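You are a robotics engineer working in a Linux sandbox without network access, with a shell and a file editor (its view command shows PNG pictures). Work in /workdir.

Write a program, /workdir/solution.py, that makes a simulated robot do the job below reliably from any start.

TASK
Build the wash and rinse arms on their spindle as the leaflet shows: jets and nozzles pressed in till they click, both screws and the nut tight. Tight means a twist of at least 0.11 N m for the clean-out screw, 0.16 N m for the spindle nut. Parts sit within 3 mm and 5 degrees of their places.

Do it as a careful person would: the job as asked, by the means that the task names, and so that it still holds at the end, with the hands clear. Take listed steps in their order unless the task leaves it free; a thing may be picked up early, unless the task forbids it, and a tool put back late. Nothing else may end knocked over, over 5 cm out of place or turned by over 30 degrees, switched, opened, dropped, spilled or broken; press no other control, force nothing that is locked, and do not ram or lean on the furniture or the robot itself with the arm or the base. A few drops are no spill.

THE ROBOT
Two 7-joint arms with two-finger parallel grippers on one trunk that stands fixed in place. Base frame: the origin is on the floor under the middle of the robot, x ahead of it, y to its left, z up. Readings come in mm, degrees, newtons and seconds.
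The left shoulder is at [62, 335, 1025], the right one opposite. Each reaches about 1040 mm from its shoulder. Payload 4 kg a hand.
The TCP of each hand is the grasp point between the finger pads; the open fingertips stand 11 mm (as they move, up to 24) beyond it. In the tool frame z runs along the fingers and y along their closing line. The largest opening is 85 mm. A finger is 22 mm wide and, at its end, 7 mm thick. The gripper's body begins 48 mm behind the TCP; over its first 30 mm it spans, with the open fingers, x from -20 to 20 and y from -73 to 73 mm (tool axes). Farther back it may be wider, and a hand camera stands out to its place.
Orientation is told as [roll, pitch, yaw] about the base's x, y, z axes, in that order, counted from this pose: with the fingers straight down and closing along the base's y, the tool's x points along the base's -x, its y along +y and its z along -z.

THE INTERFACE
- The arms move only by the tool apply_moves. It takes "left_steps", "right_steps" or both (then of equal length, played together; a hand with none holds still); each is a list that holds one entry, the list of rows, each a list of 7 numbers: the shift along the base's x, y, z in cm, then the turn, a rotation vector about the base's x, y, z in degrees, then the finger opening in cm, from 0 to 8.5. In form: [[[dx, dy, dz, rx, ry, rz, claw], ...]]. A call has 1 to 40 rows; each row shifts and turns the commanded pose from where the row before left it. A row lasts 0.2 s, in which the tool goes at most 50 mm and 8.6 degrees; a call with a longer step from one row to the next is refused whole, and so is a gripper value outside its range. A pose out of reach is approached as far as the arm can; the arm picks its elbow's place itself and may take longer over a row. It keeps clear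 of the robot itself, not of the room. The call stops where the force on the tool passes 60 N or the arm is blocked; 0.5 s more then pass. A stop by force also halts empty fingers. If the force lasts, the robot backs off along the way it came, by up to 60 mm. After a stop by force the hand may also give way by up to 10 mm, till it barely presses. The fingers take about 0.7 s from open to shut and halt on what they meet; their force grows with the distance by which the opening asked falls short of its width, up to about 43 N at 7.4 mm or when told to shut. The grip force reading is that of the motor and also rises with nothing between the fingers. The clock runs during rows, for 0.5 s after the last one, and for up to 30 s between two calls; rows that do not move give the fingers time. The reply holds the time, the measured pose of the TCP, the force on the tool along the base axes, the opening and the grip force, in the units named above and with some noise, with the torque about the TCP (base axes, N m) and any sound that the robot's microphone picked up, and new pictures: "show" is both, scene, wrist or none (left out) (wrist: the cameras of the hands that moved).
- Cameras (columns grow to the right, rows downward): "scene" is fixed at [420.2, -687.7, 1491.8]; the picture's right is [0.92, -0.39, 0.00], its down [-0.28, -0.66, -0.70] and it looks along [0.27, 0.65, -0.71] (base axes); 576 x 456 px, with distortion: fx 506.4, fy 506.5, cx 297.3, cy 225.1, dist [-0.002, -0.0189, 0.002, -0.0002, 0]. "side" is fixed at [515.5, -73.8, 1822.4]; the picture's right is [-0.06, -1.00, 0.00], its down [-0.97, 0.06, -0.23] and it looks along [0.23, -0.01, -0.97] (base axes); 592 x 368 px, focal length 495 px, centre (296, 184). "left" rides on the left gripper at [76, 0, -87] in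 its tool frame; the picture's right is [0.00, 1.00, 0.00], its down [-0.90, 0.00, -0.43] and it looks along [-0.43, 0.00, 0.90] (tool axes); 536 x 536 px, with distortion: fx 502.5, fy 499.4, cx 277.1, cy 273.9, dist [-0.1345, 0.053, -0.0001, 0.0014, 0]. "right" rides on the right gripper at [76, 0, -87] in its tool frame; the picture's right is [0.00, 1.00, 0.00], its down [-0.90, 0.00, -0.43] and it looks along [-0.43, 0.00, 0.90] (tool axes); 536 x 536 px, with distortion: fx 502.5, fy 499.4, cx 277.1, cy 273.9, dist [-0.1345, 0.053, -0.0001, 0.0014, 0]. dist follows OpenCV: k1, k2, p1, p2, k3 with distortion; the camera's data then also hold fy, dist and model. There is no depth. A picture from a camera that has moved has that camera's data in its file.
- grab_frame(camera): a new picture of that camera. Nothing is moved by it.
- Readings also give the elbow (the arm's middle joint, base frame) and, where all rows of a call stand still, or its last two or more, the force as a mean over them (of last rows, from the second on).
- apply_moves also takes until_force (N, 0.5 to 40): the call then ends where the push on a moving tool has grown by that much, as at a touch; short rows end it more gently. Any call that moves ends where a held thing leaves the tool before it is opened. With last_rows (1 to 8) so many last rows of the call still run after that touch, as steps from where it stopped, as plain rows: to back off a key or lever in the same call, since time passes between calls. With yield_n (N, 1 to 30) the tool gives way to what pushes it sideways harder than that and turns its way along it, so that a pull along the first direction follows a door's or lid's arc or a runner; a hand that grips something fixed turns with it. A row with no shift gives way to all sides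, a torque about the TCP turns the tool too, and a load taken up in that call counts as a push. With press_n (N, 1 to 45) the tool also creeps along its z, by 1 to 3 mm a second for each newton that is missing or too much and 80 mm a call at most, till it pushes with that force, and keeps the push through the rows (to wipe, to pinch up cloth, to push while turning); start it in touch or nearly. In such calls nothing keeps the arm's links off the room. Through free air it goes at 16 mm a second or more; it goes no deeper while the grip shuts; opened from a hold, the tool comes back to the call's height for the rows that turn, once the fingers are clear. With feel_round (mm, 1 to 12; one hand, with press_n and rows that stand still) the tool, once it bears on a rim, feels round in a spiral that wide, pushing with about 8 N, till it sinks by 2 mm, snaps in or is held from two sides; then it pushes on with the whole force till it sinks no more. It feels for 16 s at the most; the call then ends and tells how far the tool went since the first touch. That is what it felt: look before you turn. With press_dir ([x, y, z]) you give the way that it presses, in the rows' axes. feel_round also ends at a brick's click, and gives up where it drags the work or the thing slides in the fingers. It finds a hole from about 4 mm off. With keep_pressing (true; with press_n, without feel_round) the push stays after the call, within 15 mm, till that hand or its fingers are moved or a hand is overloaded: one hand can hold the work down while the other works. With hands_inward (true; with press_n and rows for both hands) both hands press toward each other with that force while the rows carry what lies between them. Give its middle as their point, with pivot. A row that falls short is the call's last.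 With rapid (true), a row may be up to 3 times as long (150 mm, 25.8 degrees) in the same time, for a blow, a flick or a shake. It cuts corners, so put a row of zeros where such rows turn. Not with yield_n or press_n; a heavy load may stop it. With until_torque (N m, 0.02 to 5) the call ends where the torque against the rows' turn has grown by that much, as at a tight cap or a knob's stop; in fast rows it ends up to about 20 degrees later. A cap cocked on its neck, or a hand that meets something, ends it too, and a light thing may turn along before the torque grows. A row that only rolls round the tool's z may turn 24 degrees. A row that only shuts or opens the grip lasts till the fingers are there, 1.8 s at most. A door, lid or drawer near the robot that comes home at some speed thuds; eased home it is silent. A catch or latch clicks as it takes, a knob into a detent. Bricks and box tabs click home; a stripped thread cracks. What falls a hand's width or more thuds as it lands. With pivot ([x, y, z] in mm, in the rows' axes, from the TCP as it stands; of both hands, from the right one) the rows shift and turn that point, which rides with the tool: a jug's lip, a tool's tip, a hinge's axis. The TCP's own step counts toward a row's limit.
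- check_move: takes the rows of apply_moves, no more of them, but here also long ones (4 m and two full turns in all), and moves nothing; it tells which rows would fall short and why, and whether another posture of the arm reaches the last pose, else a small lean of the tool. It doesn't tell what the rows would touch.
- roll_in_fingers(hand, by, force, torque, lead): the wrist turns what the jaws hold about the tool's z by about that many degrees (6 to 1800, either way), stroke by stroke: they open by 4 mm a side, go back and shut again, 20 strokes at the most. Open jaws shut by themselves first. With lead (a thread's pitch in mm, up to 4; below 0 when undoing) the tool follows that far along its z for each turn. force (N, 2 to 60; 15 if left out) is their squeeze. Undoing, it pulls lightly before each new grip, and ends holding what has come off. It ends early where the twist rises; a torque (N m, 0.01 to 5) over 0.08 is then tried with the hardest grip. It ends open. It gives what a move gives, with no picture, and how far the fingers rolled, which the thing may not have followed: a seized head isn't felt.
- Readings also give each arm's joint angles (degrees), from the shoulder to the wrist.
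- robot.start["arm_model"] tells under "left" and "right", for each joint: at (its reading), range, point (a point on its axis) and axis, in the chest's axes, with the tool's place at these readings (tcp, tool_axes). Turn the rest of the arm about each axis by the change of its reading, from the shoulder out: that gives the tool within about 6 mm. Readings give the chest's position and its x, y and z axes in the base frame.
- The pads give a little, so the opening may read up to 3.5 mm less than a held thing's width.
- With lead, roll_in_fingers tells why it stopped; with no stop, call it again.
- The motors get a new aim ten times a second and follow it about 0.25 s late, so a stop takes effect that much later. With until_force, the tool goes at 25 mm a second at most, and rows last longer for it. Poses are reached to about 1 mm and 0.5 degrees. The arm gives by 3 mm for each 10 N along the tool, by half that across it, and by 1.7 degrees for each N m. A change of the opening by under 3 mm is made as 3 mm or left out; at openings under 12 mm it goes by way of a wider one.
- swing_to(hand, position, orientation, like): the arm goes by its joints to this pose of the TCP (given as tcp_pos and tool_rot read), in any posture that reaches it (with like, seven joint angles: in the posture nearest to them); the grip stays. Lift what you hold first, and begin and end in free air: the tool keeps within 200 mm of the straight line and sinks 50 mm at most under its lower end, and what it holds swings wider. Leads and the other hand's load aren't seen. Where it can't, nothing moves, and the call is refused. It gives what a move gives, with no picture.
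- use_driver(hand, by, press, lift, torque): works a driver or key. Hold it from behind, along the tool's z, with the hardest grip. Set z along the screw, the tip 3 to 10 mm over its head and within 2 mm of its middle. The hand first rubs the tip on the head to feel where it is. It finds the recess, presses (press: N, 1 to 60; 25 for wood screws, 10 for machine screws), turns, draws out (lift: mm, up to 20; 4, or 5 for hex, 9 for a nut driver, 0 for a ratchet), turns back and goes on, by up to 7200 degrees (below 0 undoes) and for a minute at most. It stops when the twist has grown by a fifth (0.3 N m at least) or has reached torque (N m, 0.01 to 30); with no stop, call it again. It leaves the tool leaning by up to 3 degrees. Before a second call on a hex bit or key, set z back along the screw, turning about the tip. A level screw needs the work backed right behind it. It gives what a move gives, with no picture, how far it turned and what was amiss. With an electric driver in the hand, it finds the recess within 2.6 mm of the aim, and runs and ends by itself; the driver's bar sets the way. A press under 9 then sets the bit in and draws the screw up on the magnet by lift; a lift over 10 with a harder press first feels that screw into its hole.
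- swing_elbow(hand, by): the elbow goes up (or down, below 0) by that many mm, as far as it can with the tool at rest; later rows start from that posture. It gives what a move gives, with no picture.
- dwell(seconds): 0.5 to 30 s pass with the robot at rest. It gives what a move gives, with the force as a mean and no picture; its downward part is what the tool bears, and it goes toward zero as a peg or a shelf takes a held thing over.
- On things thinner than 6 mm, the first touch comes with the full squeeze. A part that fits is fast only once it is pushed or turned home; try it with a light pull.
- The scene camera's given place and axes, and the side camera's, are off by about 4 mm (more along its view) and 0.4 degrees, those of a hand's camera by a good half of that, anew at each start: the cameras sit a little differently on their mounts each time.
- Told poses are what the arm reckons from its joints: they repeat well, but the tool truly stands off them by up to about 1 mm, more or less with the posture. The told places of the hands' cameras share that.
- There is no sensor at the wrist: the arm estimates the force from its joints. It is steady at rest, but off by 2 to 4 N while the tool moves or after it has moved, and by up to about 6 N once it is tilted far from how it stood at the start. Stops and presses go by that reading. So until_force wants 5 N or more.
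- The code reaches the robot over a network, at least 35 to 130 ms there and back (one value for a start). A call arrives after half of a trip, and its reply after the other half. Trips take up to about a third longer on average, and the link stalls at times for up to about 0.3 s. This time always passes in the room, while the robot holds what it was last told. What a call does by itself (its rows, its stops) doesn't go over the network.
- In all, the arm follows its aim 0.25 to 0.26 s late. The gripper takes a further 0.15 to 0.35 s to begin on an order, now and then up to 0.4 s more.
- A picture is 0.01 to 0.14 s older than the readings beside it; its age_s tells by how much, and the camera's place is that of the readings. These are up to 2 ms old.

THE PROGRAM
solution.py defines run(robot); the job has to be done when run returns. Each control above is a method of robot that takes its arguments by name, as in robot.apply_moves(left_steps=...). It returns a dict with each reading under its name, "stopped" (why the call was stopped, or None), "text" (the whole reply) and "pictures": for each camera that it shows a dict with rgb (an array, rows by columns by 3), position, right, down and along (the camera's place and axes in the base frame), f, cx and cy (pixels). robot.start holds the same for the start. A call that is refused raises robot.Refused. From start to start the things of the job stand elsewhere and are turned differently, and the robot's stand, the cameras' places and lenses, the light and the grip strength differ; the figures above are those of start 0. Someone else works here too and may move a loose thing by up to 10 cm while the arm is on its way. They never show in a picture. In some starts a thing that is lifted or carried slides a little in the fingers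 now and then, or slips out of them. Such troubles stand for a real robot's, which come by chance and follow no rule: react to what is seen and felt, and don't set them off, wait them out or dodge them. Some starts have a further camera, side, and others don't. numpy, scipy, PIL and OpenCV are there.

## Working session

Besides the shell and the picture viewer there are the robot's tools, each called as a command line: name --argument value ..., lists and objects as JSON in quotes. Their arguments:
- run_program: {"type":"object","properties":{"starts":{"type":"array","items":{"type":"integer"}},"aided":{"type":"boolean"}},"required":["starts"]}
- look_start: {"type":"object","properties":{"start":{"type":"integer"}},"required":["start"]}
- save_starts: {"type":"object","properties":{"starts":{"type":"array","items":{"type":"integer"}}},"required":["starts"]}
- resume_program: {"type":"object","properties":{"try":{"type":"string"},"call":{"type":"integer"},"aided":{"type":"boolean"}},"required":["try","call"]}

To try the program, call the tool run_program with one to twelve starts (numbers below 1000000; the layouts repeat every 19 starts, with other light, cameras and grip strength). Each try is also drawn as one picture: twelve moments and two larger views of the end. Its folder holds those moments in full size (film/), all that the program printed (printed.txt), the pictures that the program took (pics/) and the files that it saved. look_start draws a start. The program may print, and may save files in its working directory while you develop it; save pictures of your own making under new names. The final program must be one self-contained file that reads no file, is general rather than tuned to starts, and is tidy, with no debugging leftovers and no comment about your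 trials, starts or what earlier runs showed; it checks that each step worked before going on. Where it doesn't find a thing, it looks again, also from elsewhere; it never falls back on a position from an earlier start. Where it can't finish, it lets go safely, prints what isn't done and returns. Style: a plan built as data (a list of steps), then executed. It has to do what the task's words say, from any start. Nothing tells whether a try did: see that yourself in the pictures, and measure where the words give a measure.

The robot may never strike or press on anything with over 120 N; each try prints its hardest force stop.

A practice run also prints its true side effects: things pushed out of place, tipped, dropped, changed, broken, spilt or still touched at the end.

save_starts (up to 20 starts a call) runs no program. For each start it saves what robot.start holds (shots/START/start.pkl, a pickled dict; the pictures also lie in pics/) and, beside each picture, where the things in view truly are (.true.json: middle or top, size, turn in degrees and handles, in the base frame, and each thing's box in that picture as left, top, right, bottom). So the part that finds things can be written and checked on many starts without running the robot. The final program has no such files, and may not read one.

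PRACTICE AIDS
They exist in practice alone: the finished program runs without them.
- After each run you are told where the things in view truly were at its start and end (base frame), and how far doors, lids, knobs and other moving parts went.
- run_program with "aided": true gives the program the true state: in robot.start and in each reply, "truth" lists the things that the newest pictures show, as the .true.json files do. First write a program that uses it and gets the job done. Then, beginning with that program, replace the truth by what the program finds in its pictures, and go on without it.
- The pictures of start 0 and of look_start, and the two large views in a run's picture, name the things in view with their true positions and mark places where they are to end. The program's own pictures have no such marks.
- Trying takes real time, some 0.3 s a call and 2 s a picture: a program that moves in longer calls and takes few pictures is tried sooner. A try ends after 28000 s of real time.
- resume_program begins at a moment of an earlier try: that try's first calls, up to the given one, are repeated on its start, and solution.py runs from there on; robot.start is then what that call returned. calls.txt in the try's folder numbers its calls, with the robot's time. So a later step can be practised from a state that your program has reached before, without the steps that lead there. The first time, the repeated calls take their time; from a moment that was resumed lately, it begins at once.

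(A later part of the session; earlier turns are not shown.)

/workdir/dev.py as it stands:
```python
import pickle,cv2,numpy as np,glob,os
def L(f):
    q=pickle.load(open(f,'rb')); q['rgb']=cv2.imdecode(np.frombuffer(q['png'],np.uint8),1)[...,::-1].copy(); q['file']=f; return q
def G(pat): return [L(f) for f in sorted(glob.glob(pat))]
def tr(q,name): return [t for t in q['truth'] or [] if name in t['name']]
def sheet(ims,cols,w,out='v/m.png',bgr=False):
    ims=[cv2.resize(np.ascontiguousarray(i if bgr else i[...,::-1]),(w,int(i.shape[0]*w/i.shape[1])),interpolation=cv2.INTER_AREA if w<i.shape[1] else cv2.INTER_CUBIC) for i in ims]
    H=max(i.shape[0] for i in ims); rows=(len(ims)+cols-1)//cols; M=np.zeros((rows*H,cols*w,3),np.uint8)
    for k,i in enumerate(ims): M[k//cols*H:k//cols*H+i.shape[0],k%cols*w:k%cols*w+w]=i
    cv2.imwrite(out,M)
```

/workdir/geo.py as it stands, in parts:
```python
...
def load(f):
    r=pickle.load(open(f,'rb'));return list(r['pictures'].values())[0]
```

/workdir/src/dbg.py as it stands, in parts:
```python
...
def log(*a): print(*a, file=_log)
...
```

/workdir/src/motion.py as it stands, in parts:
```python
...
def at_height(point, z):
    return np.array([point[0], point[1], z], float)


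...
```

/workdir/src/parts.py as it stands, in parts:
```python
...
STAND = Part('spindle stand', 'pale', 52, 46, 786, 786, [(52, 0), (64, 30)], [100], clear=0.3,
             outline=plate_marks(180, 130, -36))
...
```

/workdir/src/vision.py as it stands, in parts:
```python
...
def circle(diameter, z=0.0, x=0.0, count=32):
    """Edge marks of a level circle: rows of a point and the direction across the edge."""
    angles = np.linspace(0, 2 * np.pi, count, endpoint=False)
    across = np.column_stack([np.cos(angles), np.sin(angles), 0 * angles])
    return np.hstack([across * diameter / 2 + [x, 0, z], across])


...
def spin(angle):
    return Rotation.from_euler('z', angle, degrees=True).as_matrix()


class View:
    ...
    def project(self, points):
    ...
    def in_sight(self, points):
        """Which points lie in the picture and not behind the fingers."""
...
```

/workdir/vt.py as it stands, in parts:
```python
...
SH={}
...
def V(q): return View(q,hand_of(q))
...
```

run_program --starts '[1,3,6,10]' --aided true

```text
start 1: the program ran to its end; ended at 51 s after 32 calls; force stops 0; side effects: wash arms thrust is still touched; picture: runs/018_start1/film.png
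truly, at the start (base frame, mm): spindle stand middle [752.0, -86.0, 820.0], turned -55.0 degrees; thrust washer middle [613.0, 324.0, 752.0], turned -81.0 degrees; bearing bush middle [622.0, 267.0, 765.0], turned -81.0 degrees; wash arm middle [783.0, 237.0, 764.0], turned -81.0 degrees; arm spacer middle [631.0, 213.0, 759.0], turned -81.0 degrees; rinse arm middle [710.0, 226.0, 760.0], turned -81.0 degrees; top washer middle [639.0, 160.0, 752.0], turned -81.0 degrees; clean-out screw middle [790.0, -420.0, 765.0], turned -90.0 degrees; clean-out screw middle [725.0, -420.0, 765.0], turned -90.0 degrees; wash jet middle [790.0, -265.0, 759.0], turned -90.0 degrees; wash jet middle [790.0, -315.0, 759.0], turned -90.0 degrees; wash jet middle [790.0, -365.0, 759.0], turned -90.0 degrees; wash jet middle [725.0, -265.0, 759.0], turned -90.0 degrees; wash jet middle [725.0, -315.0, 759.0], turned -90.0 degrees; wash jet middle [725.0, -365.0, 759.0], turned -90.0 degrees; rinse nozzle middle [660.0, -265.0, 758.0], turned -90.0 degrees
truly, at the end (base frame, mm): spindle stand middle [752.0, -86.0, 820.0], turned -55.0 degrees; thrust washer middle [753.0, -86.0, 916.0], turned -112.0 degrees; bearing bush middle [622.0, 267.0, 765.0], turned -81.0 degrees; wash arm middle [783.0, 237.0, 764.0], turned -81.0 degrees; arm spacer middle [631.0, 213.0, 759.0], turned -81.0 degrees; rinse arm middle [710.0, 226.0, 760.0], turned -81.0 degrees; top washer middle [639.0, 160.0, 752.0], turned -81.0 degrees; clean-out screw middle [790.0, -420.0, 765.0], turned -90.0 degrees; clean-out screw middle [725.0, -420.0, 765.0], turned -90.0 degrees; wash jet middle [790.0, -265.0, 759.0], turned -90.0 degrees; wash jet middle [790.0, -315.0, 759.0], turned -90.0 degrees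; wash jet middle [790.0, -365.0, 759.0], turned -90.0 degrees; wash jet middle [725.0, -265.0, 759.0], turned -90.0 degrees; wash jet middle [725.0, -315.0, 759.0], turned -90.0 degrees; wash jet middle [725.0, -365.0, 759.0], turned -90.0 degrees; rinse nozzle middle [660.0, -265.0, 758.0], turned -90.0 degrees
Stopped at "thrust washer": the stand is not where it was.

start 3: the program ran to its end; ended at 416 s after 144 calls; force stops 0; side effects: none; picture: runs/018_start3/film.png
truly, at the start (base frame, mm): spindle stand middle [729.0, -85.0, 820.0], turned -83.0 degrees; thrust washer middle [658.0, 345.0, 752.0], turned -90.0 degrees; bearing bush middle [657.0, 287.0, 765.0], turned -90.0 degrees; wash arm middle [811.0, 232.0, 764.0], turned -90.0 degrees; arm spacer middle [657.0, 233.0, 759.0], turned -90.0 degrees; rinse arm middle [737.0, 233.0, 760.0], turned -90.0 degrees; top washer middle [657.0, 179.0, 752.0], turned -90.0 degrees; clean-out screw middle [790.0, -420.0, 765.0], turned -90.0 degrees; clean-out screw middle [725.0, -420.0, 765.0], turned -90.0 degrees; wash jet middle [790.0, -265.0, 759.0], turned -90.0 degrees; wash jet middle [790.0, -315.0, 759.0], turned -90.0 degrees; wash jet middle [790.0, -365.0, 759.0], turned -90.0 degrees; wash jet middle [725.0, -265.0, 759.0], turned -90.0 degrees; wash jet middle [725.0, -315.0, 759.0], turned -90.0 degrees; wash jet middle [725.0, -365.0, 759.0], turned -90.0 degrees; rinse nozzle middle [660.0, -265.0, 758.0], turned -90.0 degrees
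truly, at the end (base frame, mm): spindle stand middle [729.0, -85.0, 820.0], turned -83.0 degrees; thrust washer middle [729.0, -85.0, 790.0], turned -99.0 degrees; bearing bush middle [729.0, -84.0, 812.0], turned -98.0 degrees; wash arm middle [729.0, -84.0, 811.0], turned -158.0 degrees; arm spacer middle [657.0, 233.0, 759.0], turned -90.0 degrees; rinse arm middle [737.0, 233.0, 760.0], turned -90.0 degrees; top washer middle [657.0, 179.0, 752.0], turned -90.0 degrees; clean-out screw middle [612.0, -131.0, 827.0], turned -71.0 degrees; clean-out screw middle [846.0, -36.0, 827.0], turned 110.0 degrees; wash jet middle [790.0, -265.0, 759.0], turned -90.0 degrees; wash jet middle [790.0, -315.0, 759.0], turned -90.0 degrees; wash jet middle [790.0, -365.0, 759.0], turned -90.0 degrees; wash jet middle [725.0, -265.0, 759.0], turned -90.0 degrees; wash jet middle [725.0, -315.0, 759.0], turned -90.0 degrees; wash jet middle [725.0, -365.0, 759.0], turned -90.0 degrees; rinse nozzle middle [660.0, -265.0, 758.0], turned -90.0 degrees
The arms are built.

start 6: the program ran to its end; ended at 406 s after 139 calls; force stops 0; side effects: none; picture: runs/018_start6/film.png
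truly, at the start (base frame, mm): spindle stand middle [707.0, -62.0, 820.0], turned -64.0 degrees; thrust washer middle [651.0, 373.0, 752.0], turned -83.0 degrees; bearing bush middle [658.0, 315.0, 765.0], turned -83.0 degrees; wash arm middle [818.0, 281.0, 764.0], turned -83.0 degrees; arm spacer middle [665.0, 262.0, 759.0], turned -83.0 degrees; rinse arm middle [744.0, 271.0, 760.0], turned -83.0 degrees; top washer middle [671.0, 208.0, 752.0], turned -83.0 degrees; clean-out screw middle [790.0, -420.0, 765.0], turned -90.0 degrees; clean-out screw middle [725.0, -420.0, 765.0], turned -90.0 degrees; wash jet middle [790.0, -265.0, 759.0], turned -90.0 degrees; wash jet middle [790.0, -315.0, 759.0], turned -90.0 degrees; wash jet middle [790.0, -365.0, 759.0], turned -90.0 degrees; wash jet middle [725.0, -265.0, 759.0], turned -90.0 degrees; wash jet middle [725.0, -315.0, 759.0], turned -90.0 degrees; wash jet middle [725.0, -365.0, 759.0], turned -90.0 degrees; rinse nozzle middle [660.0, -265.0, 758.0], turned -90.0 degrees
truly, at the end (base frame, mm): spindle stand middle [707.0, -62.0, 820.0], turned -64.0 degrees; thrust washer middle [707.0, -61.0, 790.0], turned -100.0 degrees; bearing bush middle [707.0, -61.0, 812.0], turned -97.0 degrees; wash arm middle [707.0, -61.0, 811.0], turned -155.0 degrees; arm spacer middle [665.0, 261.0, 759.0], turned -83.0 degrees; rinse arm middle [744.0, 271.0, 760.0], turned -83.0 degrees; top washer middle [671.0, 208.0, 752.0], turned -83.0 degrees; clean-out screw middle [593.0, -115.0, 827.0], turned -66.0 degrees; clean-out screw middle [820.0, -6.0, 827.0], turned 112.0 degrees; wash jet middle [790.0, -265.0, 759.0], turned -90.0 degrees; wash jet middle [790.0, -315.0, 759.0], turned -90.0 degrees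; wash jet middle [790.0, -365.0, 759.0], turned -90.0 degrees; wash jet middle [725.0, -265.0, 759.0], turned -90.0 degrees; wash jet middle [725.0, -315.0, 759.0], turned -90.0 degrees; wash jet middle [725.0, -365.0, 759.0], turned -90.0 degrees; rinse nozzle middle [660.0, -265.0, 758.0], turned -90.0 degrees
The arms are built.

start 10: the program ran to its end; ended at 445 s after 164 calls; force stops 0; side effects: none; picture: runs/018_start10/film.png
truly, at the start (base frame, mm): spindle stand middle [717.0, -100.0, 820.0], turned -79.0 degrees; thrust washer middle [713.0, 376.0, 752.0], turned -113.0 degrees; bearing bush middle [690.0, 322.0, 765.0], turned -113.0 degrees; wash arm middle [810.0, 212.0, 764.0], turned -113.0 degrees; arm spacer middle [669.0, 273.0, 759.0], turned -113.0 degrees; rinse arm middle [742.0, 241.0, 760.0], turned -113.0 degrees; top washer middle [647.0, 223.0, 752.0], turned -113.0 degrees; clean-out screw middle [790.0, -420.0, 765.0], turned -90.0 degrees; clean-out screw middle [725.0, -420.0, 765.0], turned -90.0 degrees; wash jet middle [790.0, -265.0, 759.0], turned -90.0 degrees; wash jet middle [790.0, -315.0, 759.0], turned -90.0 degrees; wash jet middle [790.0, -365.0, 759.0], turned -90.0 degrees; wash jet middle [725.0, -265.0, 759.0], turned -90.0 degrees; wash jet middle [725.0, -315.0, 759.0], turned -90.0 degrees; wash jet middle [725.0, -365.0, 759.0], turned -90.0 degrees; rinse nozzle middle [660.0, -265.0, 758.0], turned -90.0 degrees
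truly, at the end (base frame, mm): spindle stand middle [717.0, -100.0, 820.0], turned -79.0 degrees; thrust washer middle [718.0, -100.0, 790.0], turned -133.0 degrees; bearing bush middle [717.0, -100.0, 812.0], turned -129.0 degrees; wash arm middle [718.0, -99.0, 811.0], turned 21.0 degrees; arm spacer middle [669.0, 273.0, 759.0], turned -113.0 degrees; rinse arm middle [742.0, 241.0, 760.0], turned -113.0 degrees; top washer middle [647.0, 223.0, 752.0], turned -113.0 degrees; clean-out screw middle [600.0, -144.0, 827.0], turned -71.0 degrees; clean-out screw middle [836.0, -55.0, 827.0], turned 110.0 degrees; wash jet middle [790.0, -265.0, 759.0], turned -90.0 degrees; wash jet middle [790.0, -315.0, 759.0], turned -90.0 degrees; wash jet middle [790.0, -365.0, 759.0], turned -90.0 degrees; wash jet middle [725.0, -265.0, 759.0], turned -90.0 degrees; wash jet middle [725.0, -315.0, 759.0], turned -90.0 degrees; wash jet middle [725.0, -365.0, 759.0], turned -90.0 degrees; rinse nozzle middle [660.0, -265.0, 758.0], turned -90.0 degrees
The arms are built.
```

```bash
cd /workdir; cat > lg.py <<'E'
import sys,re
"""lg.py run [from step] [to step] [all]"""
run=sys.argv[1]; a=int(sys.argv[2]) if len(sys.argv)>2 else 0; b=int(sys.argv[3]) if len(sys.argv)>3 else 99; full=len(sys.argv)>4
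step=0
for l in open(f'runs/{run}/log.txt'):
    if l.startswith('==='): step=int(l.split()[1])
    if not a<=step<=b: continue
    if re.match(r' \d+ [lr] ',l) and not full and not any(k in l for k in ('STOP','TOUCH','heard','roll','reach')): continue
    l=re.sub(r'np\.float64\(([^)]*)\)',r'\1',l); l=re.sub(r'array\(([^)]*)\)',r'\1',l); l=re.sub(r'(\.\d\d)\d+',r'\1',l); l=re.sub(r' +',' ',l).replace(', ',',').replace("'",'')
    print(l.rstrip()[:230])
E
python lg.py 018_start1 2 2; python lg.py 018_start10 2 6
```

```text
=== 2 thrust washer call 12 t=22.2
find thrust washer [([614.6,323.5],0,0.47)]
near [612.83 324.23 757. ] 0.0 0.48 1.0
 TRUE thrust washer [613.0,324.0,752.0] -81.0 0 [748.0,757.0]
held thrust washer shift [0. 0.16 0. ] 0.5 [612.8 324.3 801.9]
 TRUE thrust washer [613.0,324.0,797.0] -81.0 0 [793.0,802.0]
held thrust washer shift [-0.35 -0.5 0. ] 0.5 [755.1 -87.7 921.6]
 TRUE thrust washer [755.0,-88.0,917.0] -112.0 0 [912.0,922.0]
spindle [751.8 -85.4 786. ] -55.9 0.19 [752.16 -85.84 900. ] 0.49
TROUBLE the stand is not where it was
stand [([752.33,-86.26,786. ],-54.83,0.31)]
held thrust washer shift [ 0. -0.19 0. ] 0.5 [752. -86.2 921.5]
 TRUE thrust washer [752.0,-86.0,917.0] -112.0 0 [912.0,921.0]
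spindle [752. -85.3 786. ] -56.0 0.19 [752.03 -85.49 900. ] 0.47
TROUBLE the stand is not where it was
stand [([752.45,-86.10,786. ],-55.01,0.32)]
held thrust washer shift [-0.13 0.03 0. ] 0.51 [752.1 -86.3 920.9]
 TRUE thrust washer [753.0,-86.0,916.0] -112.0 0 [912.0,921.0]
spindle [751.6 -85.2 786. ] -56.1 0.19 [751.85 -85.6 900. ] 0.49
TROUBLE the stand is not where it was
=== 2 thrust washer call 12 t=23.4
find thrust washer [([713.0,376.1],0,0.53)]
near [712.97 375.51 757. ] 0.0 0.53 1.0
 TRUE thrust washer [713.0,376.0,752.0] -113.0 0 [748.0,757.0]
held thrust washer shift [ 0.46 -0.4 0. ] 0.57 [714.3 375.1 801.1]
 TRUE thrust washer [714.0,375.0,797.0] -113.0 0 [792.0,801.0]
held thrust washer shift [-0.26 0.5 0. ] 0.63 [717.9 -99.2 921.6]
 TRUE thrust washer [718.0,-99.0,917.0] -147.0 0 [912.0,922.0]
spindle [717.6 -99.9 786. ] -79.1 0.26 [ 717.63 -100.44 900. ] 0.57
lowered -0.4
 TRUE thrust washer [718.0,-101.0,790.0] -147.0 0 [786.0,795.0]
 TRUE spindle stand [717.0,-100.0,820.0] -79.0 0 [740.0,900.0]
=== 3 bearing bush call 31 t=54.4
find bearing bush [([690.0,322.5],0,0.62)]
near [690.08 322.17 782. ] 0.0 0.6 0.9
 TRUE bearing bush [690.0,322.0,765.0] -113.0 0 [748.0,782.0]
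held bearing bush shift [-0.62 -0.56 0. ] 0.59 [689.3 321.8 827.1]
 TRUE bearing bush [690.0,322.0,810.0] -113.0 0 [793.0,827.0]
held bearing bush shift [0.75 0.93 0. ] 0.61 [ 719.8 -100.6 945.3]
 TRUE bearing bush [719.0,-101.0,928.0] -147.0 0 [911.0,945.0]
spindle [717.3 -99.3 786. ] -79.2 0.54 [ 717.53 -100.01 900. ] 0.5
held bearing bush shift [ 0.37 -0.12 0. ] 0.61 [ 718.3 -100.1 945.4]
 TRUE bearing bush [718.0,-100.0,929.0] -147.0 0 [911.0,946.0]
spindle [717.4 -99.4 786. ] -79.2 0.55 [717.53 -99.97 900. ] 0.52
lowered -0.1
 TRUE bearing bush [717.0,-100.0,812.0] -147.0 0 [795.0,829.0]
 TRUE spindle stand [717.0,-100.0,820.0] -79.0 0 [740.0,900.0]
=== 4 wash arm call 50 t=81.7
find wash arm [([809.2,212.6],67,0.51)]
near [810.14 211.22 781. ] 66.7 0.48 0.9
 TRUE wash arm [810.0,212.0,764.0] -113.0 0 [748.0,781.0]
held wash arm shift [-0.3 -0.48 0. ] 0.6 [810.7 210.8 826.8]
 TRUE wash arm [811.0,212.0,810.0] -113.0 1 [792.0,828.0]
held wash arm shift [0.45 0.47 0. ] 0.49 [718.3 -99.9 945.7]
 TRUE wash arm [718.0,-100.0,927.0] 171.0 0 [910.0,944.0]
spindle [717. -99.5 786. ] -79.1 0.25 [ 717.47 -100.31 900. ] 0.59
TROUBLE the stand is not where it was
stand []
stand []
stand [([ 716.56,-100.01,786. ],-78.57,0.31)]
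held wash arm shift [0.29 0.58 0. ] 0.59 [717.3 -99.7 945.4]
 TRUE wash arm [717.0,-100.0,929.0] 171.0 0 [912.0,946.0]
spindle [ 715.5 -100.1 786. ] -78.2 0.24 [ 717.19 -100.24 900. ] 0.6
TROUBLE the stand is not where it was
stand []
stand []
stand []
stand [([718.05,-99.68,786. ],-78.62,0.40)]
held wash arm shift [0.25 0.05 0. ] 0.6 [ 718.3 -100. 944.6]
 TRUE wash arm [718.0,-100.0,928.0] 171.0 0 [911.0,945.0]
spindle [721.8 -98.6 786. ] -78.1 0.25 [718.58 -99.42 900. ] 0.46
lowered 0.3
 TRUE wash arm [718.0,-100.0,811.0] 171.0 0 [795.0,828.0]
 TRUE spindle stand [717.0,-100.0,820.0] -79.0 0 [740.0,900.0]
arm -8.88 0.43
=== 5 clean-out screw call 88 t=145.6
plate [717.2 -98.9 786. ] -79.3 0.35
arm wash arm -157.4 0.42 expected -160.3
 TRUE wash arm [717.0,-100.0,811.0] -157.0 0 [795.0,828.0]
 TRUE spindle stand [717.0,-100.0,820.0] -79.0 0 [740.0,900.0]
find clean-out screw [([725.0,-419.8],0,0.51),([789.8,-419.4],0,0.47)]
near [ 724.73 -419.91 781. ] 0.0 0.31 1.0
 TRUE clean-out screw [725.0,-420.0,765.0] -90.0 0 [748.0,781.0]
held clean-out screw shift [1.02 0.51 0. ] 0.33 [ 725. -419. 826.2]
 TRUE clean-out screw [725.0,-419.0,811.0] -90.0 0 [794.0,827.0]
held clean-out screw shift [-1.14 -0.37 0. ] 0.4 [ 551.3 -165.5 885.8]
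 TRUE clean-out screw [552.0,-166.0,870.0] -70.0 0 [853.0,887.0]
hole [ 717. -100.7 828. ] -157.6 0.4 [ 600.53 -148.59 823. ] [0. 0.1 0. ] 0.38
 TRUE wash arm [717.0,-100.0,811.0] -157.0 0 [795.0,828.0]
miss [-0.62 0.82 36.2 ]
 112 r 15 {until_force: 6} [602.0,-147.9,854.6] [-0.4,15.0,-160.4] F[-0.3,0.0,-0.8] Tz-0.09 w26.0 t184.2/238 TOUCH
 113 r 6 {until_force: 6} [601.9,-148.0,854.1] [-0.4,15.1,-160.4] F[-0.3,-1.1,1.5] Tz0.05 w26.0 t185.5/241 TOUCH
entered -0.8 [-1.4 -0.2 19.2]
 TRUE clean-out screw [600.0,-148.0,826.0] -70.0 3 [809.0,844.0]
 TRUE wash arm [717.0,-100.0,813.0] -158.0 3 [788.0,837.0]
 TRUE clean-out screw [601.0,-148.0,833.0] -70.0 0 [816.0,849.0]
 TRUE wash arm [718.0,-100.0,811.0] -158.0 0 [795.0,828.0]
 118 r roll {by: 1440,force: 15,torque: 0.25,lead: 2.0} [601.1,-149.4,852.8] [0.5,-0.2,9.5] F[-1.2,0.6,0.4] Tz-0.02 w38.4 t251.6/359 fingers rolled: 910.0|strokes: 6
 119 r roll {by: 1440,force: 15,torque: 0.25,lead: 2.0} [600.1,-145.9,852.0] [0.0,-0.4,70.7] F[0.5,-0.2,-0.3] Tz-0.1 w38.4 t278.1/412 fingers rolled: 144.0|strokes: 3 STOP the twist at the wrist rose to the torque asked fo
plate [717.2 -99.2 786. ] -78.9 0.36
arm wash arm -158.6 0.41 expected -157.6
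 TRUE wash arm [717.0,-99.0,811.0] -159.0 0 [795.0,828.0]
 TRUE spindle stand [717.0,-100.0,820.0] -79.0 0 [740.0,900.0]
 TRUE clean-out screw [600.0,-146.0,827.0] -70.0 0 [810.0,843.0]
=== 6 clean-out screw call 123 t=284.0
plate [717.4 -98.9 786. ] -78.9 0.35
arm wash arm -43.7 0.33 expected -45.3
 TRUE wash arm [718.0,-101.0,811.0] -44.0 0 [795.0,828.0]
 TRUE spindle stand [717.0,-100.0,820.0] -79.0 0 [740.0,900.0]
plate [717.3 -98.8 786. ] -79.4 0.35
arm wash arm 21.6 0.4 expected 19.7
 TRUE wash arm [718.0,-101.0,811.0] 22.0 0 [795.0,828.0]
 TRUE spindle stand [717.0,-100.0,820.0] -79.0 0 [740.0,900.0]
find clean-out screw [([790.0,-419.4],0,0.48)]
near [ 789.54 -420.14 781. ] 0.0 0.3 1.0
 TRUE clean-out screw [790.0,-420.0,765.0] -90.0 0 [748.0,781.0]
held clean-out screw shift [0.9 0.67 0. ] 0.37 [ 790.4 -419.9 826.2]
 TRUE clean-out screw [790.0,-420.0,810.0] -90.0 0 [794.0,827.0]
held clean-out screw shift [-0.4 -0.12 0. ] 0.4 [ 550.3 -162.6 886.6]
 TRUE clean-out screw [550.0,-163.0,871.0] -71.0 0 [854.0,887.0]
hole [ 717.2 -101.2 828. ] 21.7 0.45 [ 600.05 -147.64 823. ] [-0.1 0.2 0. ] 0.41
 TRUE wash arm [718.0,-101.0,811.0] 22.0 0 [795.0,828.0]
miss [-0.07 0.14 36.2 ]
 152 r 15 {until_force: 6} [601.2,-147.3,854.9] [0.2,14.8,-160.6] F[1.1,-1.0,1.0] Tz0.09 w26.0 t342.4/535 TOUCH
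 153 r 6 {until_force: 6} [601.4,-147.7,853.6] [0.2,14.8,-160.6] F[0.6,-0.4,3.3] Tz0.06 w26.0 t343.8/538 TOUCH
 154 r 5 {until_force: 6} [601.5,-147.8,853.1] [0.2,14.7,-160.6] F[-2.6,0.7,2.3] Tz-0.02 w26.0 t345.0/540 TOUCH
entered -2.6 [-1. -0.5 17.4]
 TRUE clean-out screw [600.0,-149.0,824.0] -71.0 4 [807.0,842.0]
 TRUE wash arm [717.0,-100.0,813.0] 22.0 4 [786.0,840.0]
 TRUE clean-out screw [601.0,-147.0,833.0] -71.0 0 [816.0,849.0]
 TRUE wash arm [718.0,-100.0,811.0] 22.0 0 [795.0,828.0]
 159 r roll {by: 1440,force: 15,torque: 0.25,lead: 2.0} [600.6,-147.0,852.2] [-0.7,0.2,9.4] F[-0.7,0.6,-0.3] Tz0.1 w38.4 t412.3/669 fingers rolled: 910.0|strokes: 6
 160 r roll {by: 1440,force: 15,torque: 0.25,lead: 2.0} [599.7,-145.3,851.9] [0.0,0.8,71.9] F[0.4,0.0,-0.3] Tz0.01 w38.4 t439.4/720 fingers rolled: 144.0|strokes: 3 STOP the twist at the wrist rose to the torque asked fo
plate [717.4 -99.2 786. ] -79.2 0.35
arm wash arm 20.7 0.39 expected 21.7
 TRUE wash arm [718.0,-99.0,811.0] 21.0 0 [795.0,828.0]
 TRUE spindle stand [717.0,-100.0,820.0] -79.0 0 [740.0,900.0]
 TRUE clean-out screw [600.0,-144.0,827.0] -71.0 0 [810.0,843.0]
```

```bash
cd /workdir; cat >> vt.py <<'E'
import json
def RUN(run):
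    st=json.load(open(sorted(glob.glob(f'{run}/state*.json'))[-1]))
    for s,h in zip(('left','right'),st['hands']): SH[run,s]=np.array(h['camera_shift'])
    return run
E
cat > x.py <<'E'
from vt import *
ims=[]
for run,pat in (('runs/018_start1','*_stand'),('runs/018_start1','*_tip'),('runs/018_start10','*_tip'),('runs/018_start10','*_stand'),('runs/018_start10','*_arm'),('runs/018_start10','*_hole')):
    RUN(run); qs=G(f'{run}/p{pat}.pkl')
    for q in ([qs[0],qs[1]] if pat in('*_stand','*_arm','*_hole') else [qs[0],qs[-1]]):
        v=V(q); t=tr(q,'stand')
        im=q['rgb'].copy()
        if t:
            P=at_height(t[0]['centre'],786)+STAND.marks[:,:3]@spin(t[0]['yaw']).T; P=P[v.in_sight(P)]
            for u,r in zip(*v.project(P)): cv2.circle(im,(int(round(u)),int(round(r))),1,(0,255,0),-1)
        ims.append(im)
sheet(ims,4,480)
E
python x.py
```

```text
(no output)
```

View /workdir/v/m.png

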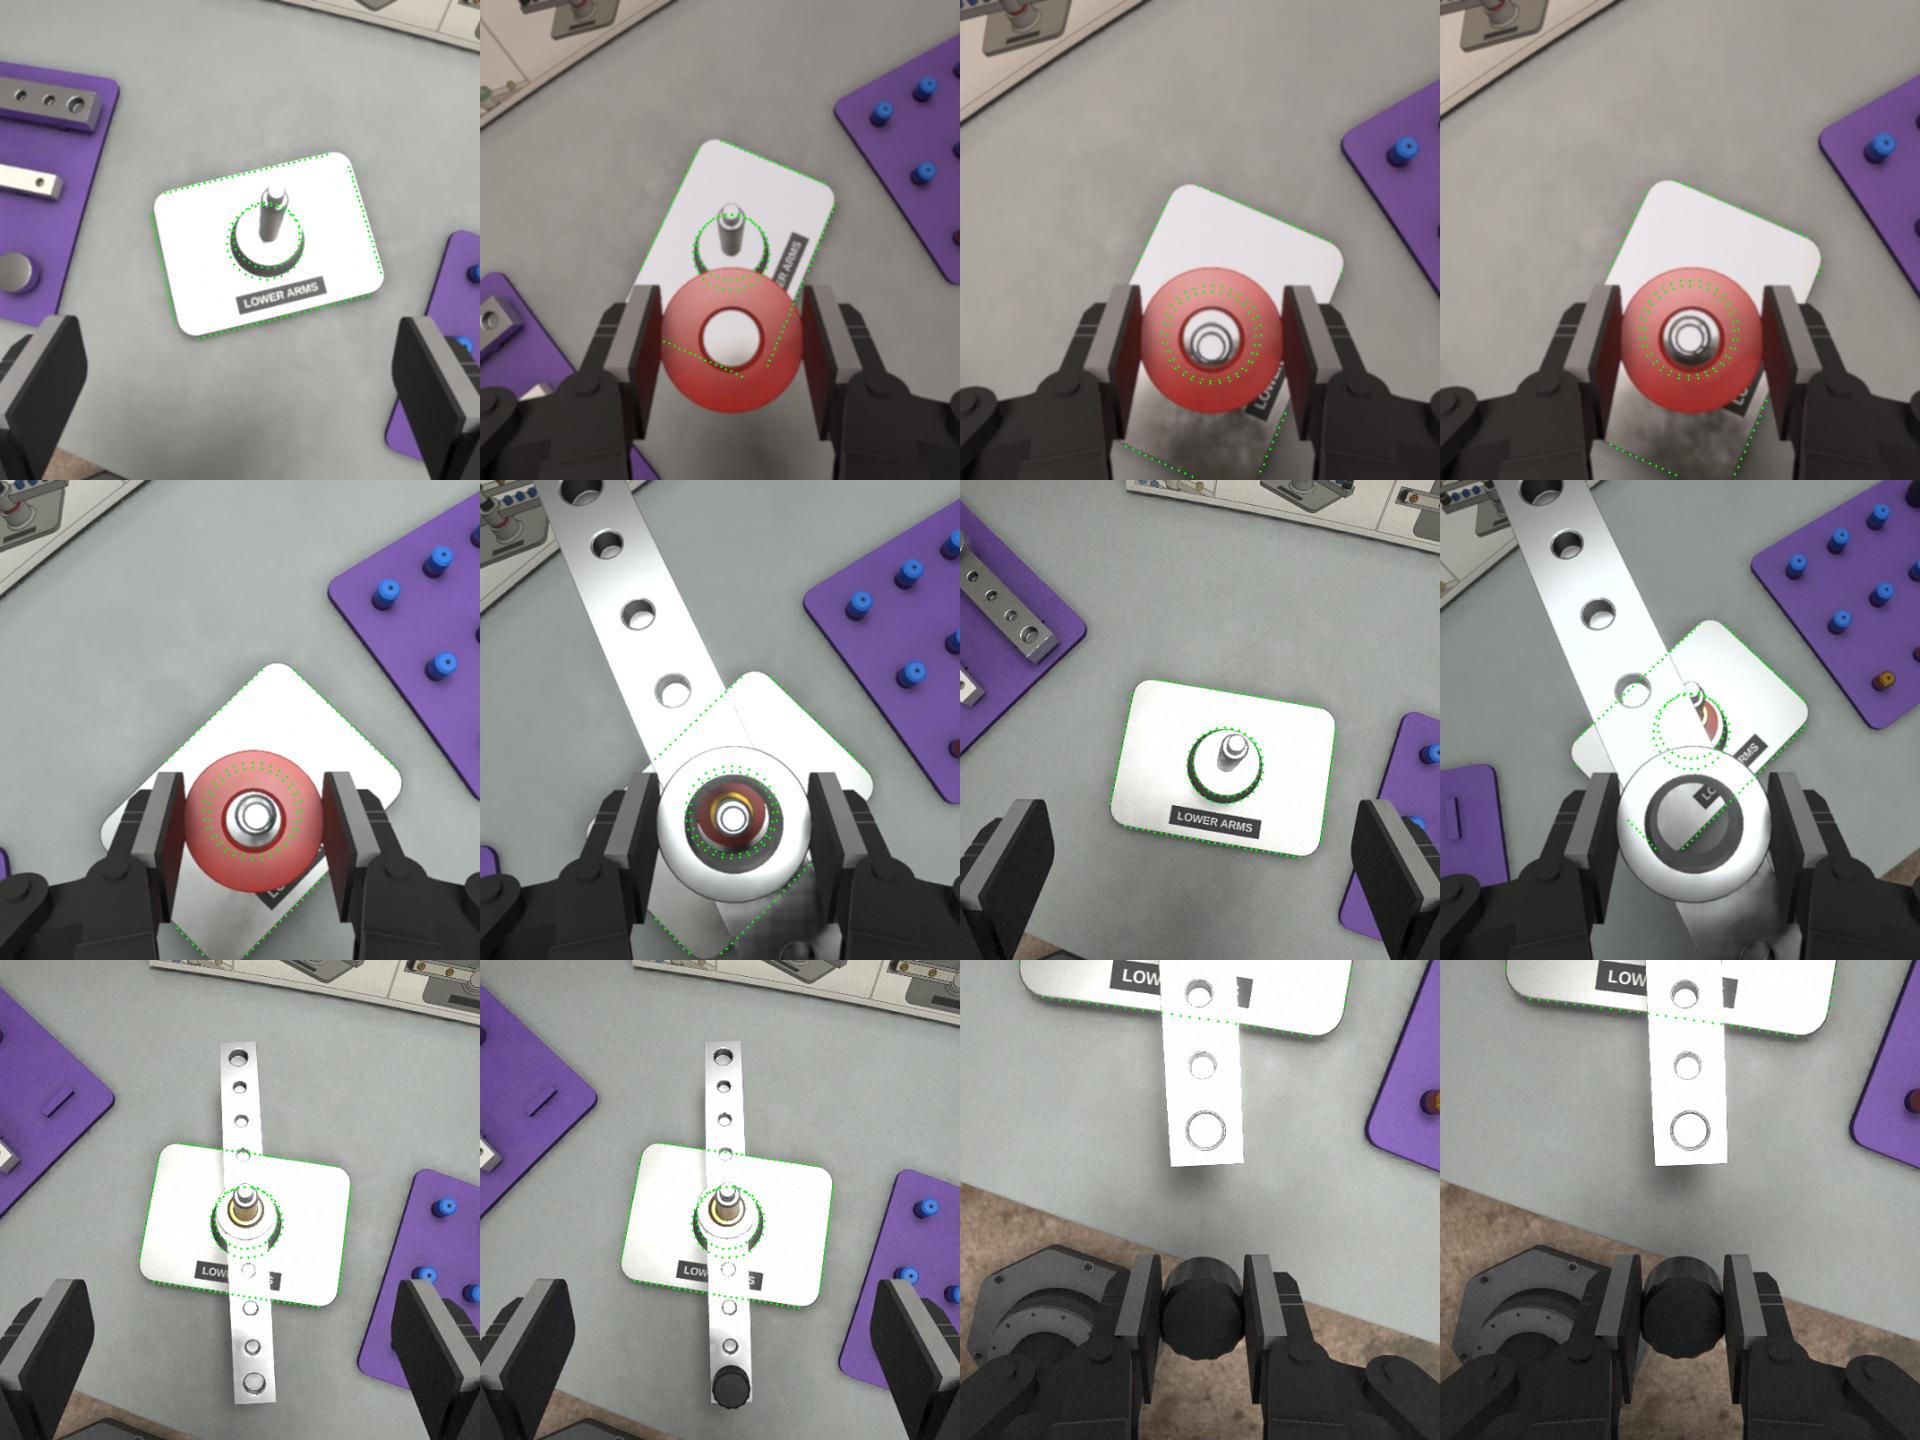

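```bash
cd /workdir && ls && wc -l src/*.py && cat src/motion.py
```

```text
build.py
dev.py
geo.py
lg.py
lib0.py
lib1.py
mont.py
pics
rect.py
runs
shots
solution.py
src
start0
summ.py
t1.py
t10.py
t2.py
t3.py
t4.py
t5.py
t6.py
t7.py
t8.py
t9.py
v
vt.py
x.py
y.py
   51 src/dbg.py
  502 src/job.py
  174 src/motion.py
  108 src/motion_v0.py
   63 src/parts.py
   35 src/t11.py
   21 src/t12.py
  158 src/vision.py
 1112 total
import cv2
import numpy as np
from scipy.spatial.transform import Rotation

UP = np.array([0.0, 0.0, 1.0])
FINGERS_DOWN = np.diag([-1.0, 1.0, -1.0])
EASY_POSTURE = [0, 30, 0, 90, 0, 30, 0]
WRIST = 309.5          # from the TCP back to the wrist
LONGEST_SPAN = 720     # from the shoulder to the wrist
CAMERA = np.array([76.0, 0, -87])
ATTEMPTS = 3
CRUISE = 990           # with the TCP this high, hand and load clear the spindle


class Trouble(Exception):
    """A step did not work out."""


class Moved(Trouble):
    """The stand, or something on it, is not where it was last seen."""


# ---------------------------------------------------------------- geometry

def heading(angle):
    """The level unit vector at this angle (degrees) from the base's x."""
    return np.array([np.cos(np.radians(angle)), np.sin(np.radians(angle)), 0.0])


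def bearing(vector):
    return float(np.degrees(np.arctan2(vector[1], vector[0])))


def wrap(angle, period=360.0):
    return (angle + period / 2) % period - period / 2


def at_height(point, z):
    return np.array([point[0], point[1], z], float)


def gap(a, b):
    """The level distance of two points."""
    return float(np.hypot(a[0] - b[0], a[1] - b[1]))


def lean(azimuth, tilt):
    """Tool axes with the fingers pointing down and, by tilt, toward azimuth; the camera rides on that side."""
    sin, cos = np.sin(np.radians(tilt)), np.cos(np.radians(tilt))
    x = heading(azimuth) * cos + UP * sin
    z = heading(azimuth) * sin - UP * cos
    return np.column_stack([x, np.cross(z, x), z])


def finger_end(width):
    """How far the fingertips stand beyond the TCP at this opening."""
    return float(np.interp(width, [0, 15, 24, 30, 44, 60, 72, 85], [24.3, 24.7, 24.5, 24.0, 22.4, 19.1, 15.8, 11.1]))


def toe(rot, width):
    """From the TCP to the lowest place between the fingertips, in the base's axes."""
    return rot @ np.array([-11.0 if rot[2, 0] > 0.05 else 0.0, 0.0, finger_end(width)])


# ---------------------------------------------------------------- the hands

class Hand:
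    """One arm: moves through waypoints, keeps track of the commanded pose and of what it holds."""

    def __init__(self, robot, side):
        self.robot, self.side = robot, side
        self.shoulder = np.array(robot.start['chest position']) + [62, 335 if side == 'left' else -335, 0]
        self.read(robot.start)
        self.aim, self.aim_rot = self.pos, self.rot
        self.opening = self.width
        self.camera_shift = np.zeros(3)
        self.part, self.hold = None, np.zeros(3)

    def read(self, reply):
        self.reply = reply
        self.pos = np.array(reply[self.side + '_tcp_pos'], float)
        turn = Rotation.from_euler('xyz', reply[self.side + '_tool_rot'], degrees=True)
        self.rot = turn.as_matrix() @ FINGERS_DOWN
        self.force = np.array(reply[self.side + '_ft_force'], float)
        self.width = reply[self.side + '_grip_width']
        self.stopped = reply.get('stopped')
        self.short = 'out of reach' in reply['text']
        self.clicked = any('snap' in line or 'click' in line for line in reply['text'].splitlines() if 'heard' in line)

    def call(self, control, **arguments):
        """Use one of the robot's own routines; it leaves the commanded pose where the tool is."""
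        self.read(getattr(self.robot, control)(hand=self.side, **arguments))
        self.aim, self.aim_rot = self.pos, self.rot

    def swing(self, pos, rot):
        angles = Rotation.from_matrix(rot @ FINGERS_DOWN).as_euler('xyz', degrees=True)
        self.call('swing_to', position=pos.tolist(), orientation=angles.tolist(), like=EASY_POSTURE)

    def play(self, rows, **options):
        claw = float(np.clip(self.opening, 0, 85)) / 10
        steps = [[*(float(v) / 10 for v in row[:3]), *(float(v) for v in row[3:]), claw] for row in rows]
        self.read(self.robot.apply_moves(**{self.side + '_steps': [steps]}, **options))

    def move(self, *legs, opening=None, **options):
        """Go through legs of (TCP place, tool axes or None, mm a row). True if it came to the end."""
        if opening is not None:
            self.opening = opening
        rows, pos, rot = [], self.aim, self.aim_rot
        for goal, goal_rot, step in legs:
            goal_rot = rot if goal_rot is None else goal_rot
            shift, turn = goal - pos, Rotation.from_matrix(goal_rot @ rot.T).as_rotvec(degrees=True)
            count = int(max(1, np.ceil(np.linalg.norm(shift) / step), np.ceil(np.linalg.norm(turn) / 8.4)))
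            rows += [np.concatenate([shift, turn]) / count] * count
            pos, rot = goal, goal_rot
        rows = rows or [np.zeros(6)]
        while rows:
            batch, rows = rows[:40], rows[40:]
            self.play(batch, **options)
            if self.stopped or self.short:
                self.aim, self.aim_rot = self.pos, self.rot
                return False
        miss = self.pos - pos
        twist = Rotation.from_matrix(self.rot @ rot.T).as_rotvec()
        trust = 0.3 if np.linalg.norm(miss) < 2.5 else 1.0
        if np.abs(self.force).max() > 7:
            trust = 0.0
        self.aim, self.aim_rot = pos + trust * miss, Rotation.from_rotvec(trust * twist).as_matrix() @ rot
        return True

    def go(self, *legs, opening=None):
        """The same through free air, where a stop is a trouble."""
        if not self.move(*legs, opening=opening):
            raise Trouble(f'the {self.side} hand did not get through ({self.stopped or "out of reach"})')

    def span(self, pos, rot):
        """The distance from the shoulder to the wrist in this pose."""
        return float(np.linalg.norm(pos - rot[:, 2] * WRIST - self.shoulder))

    def within_reach(self, pos, rot):
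        """This place, drawn in toward the shoulder as far as need be."""
        while self.span(pos, rot) > LONGEST_SPAN:
            pos = pos - 4 * heading(bearing(pos - rot[:, 2] * WRIST - self.shoulder))
        return pos

    def travel(self, pos, rot, opening=None):
        """Go up, across above everything on the table, and down."""
        legs = []
        if gap(self.aim, pos) > 60:
            if self.aim[2] < CRUISE:
                legs.append((self.within_reach(at_height(self.aim, CRUISE), self.aim_rot), None, 40))
            legs.append((self.within_reach(at_height(pos, max(pos[2], CRUISE)), rot), rot, 45))
        self.go(*legs, (pos, rot, 35), opening=opening)

    def settle(self, pos, rot, tolerance):
        """Go to a pose and mend what is left of the miss."""
        self.go((pos, rot, 6))
        for _ in range(3):
            if gap(self.pos, pos) <= tolerance:
                break
            self.aim = self.aim + 0.5 * (self.pos - self.aim)
            self.go((pos, rot, 6))

    def look(self):
        return View(self.robot.grab_frame(camera=self.side)['pictures'][self.side], self)

    def held_top(self):
        """Where the middle of the held part's top is."""
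        return self.pos + self.rot @ self.hold

    def carrying(self, top, rot=None):
        """The TCP's place that has the held part's top there."""
        return top - (self.aim_rot if rot is None else rot) @ self.hold
```

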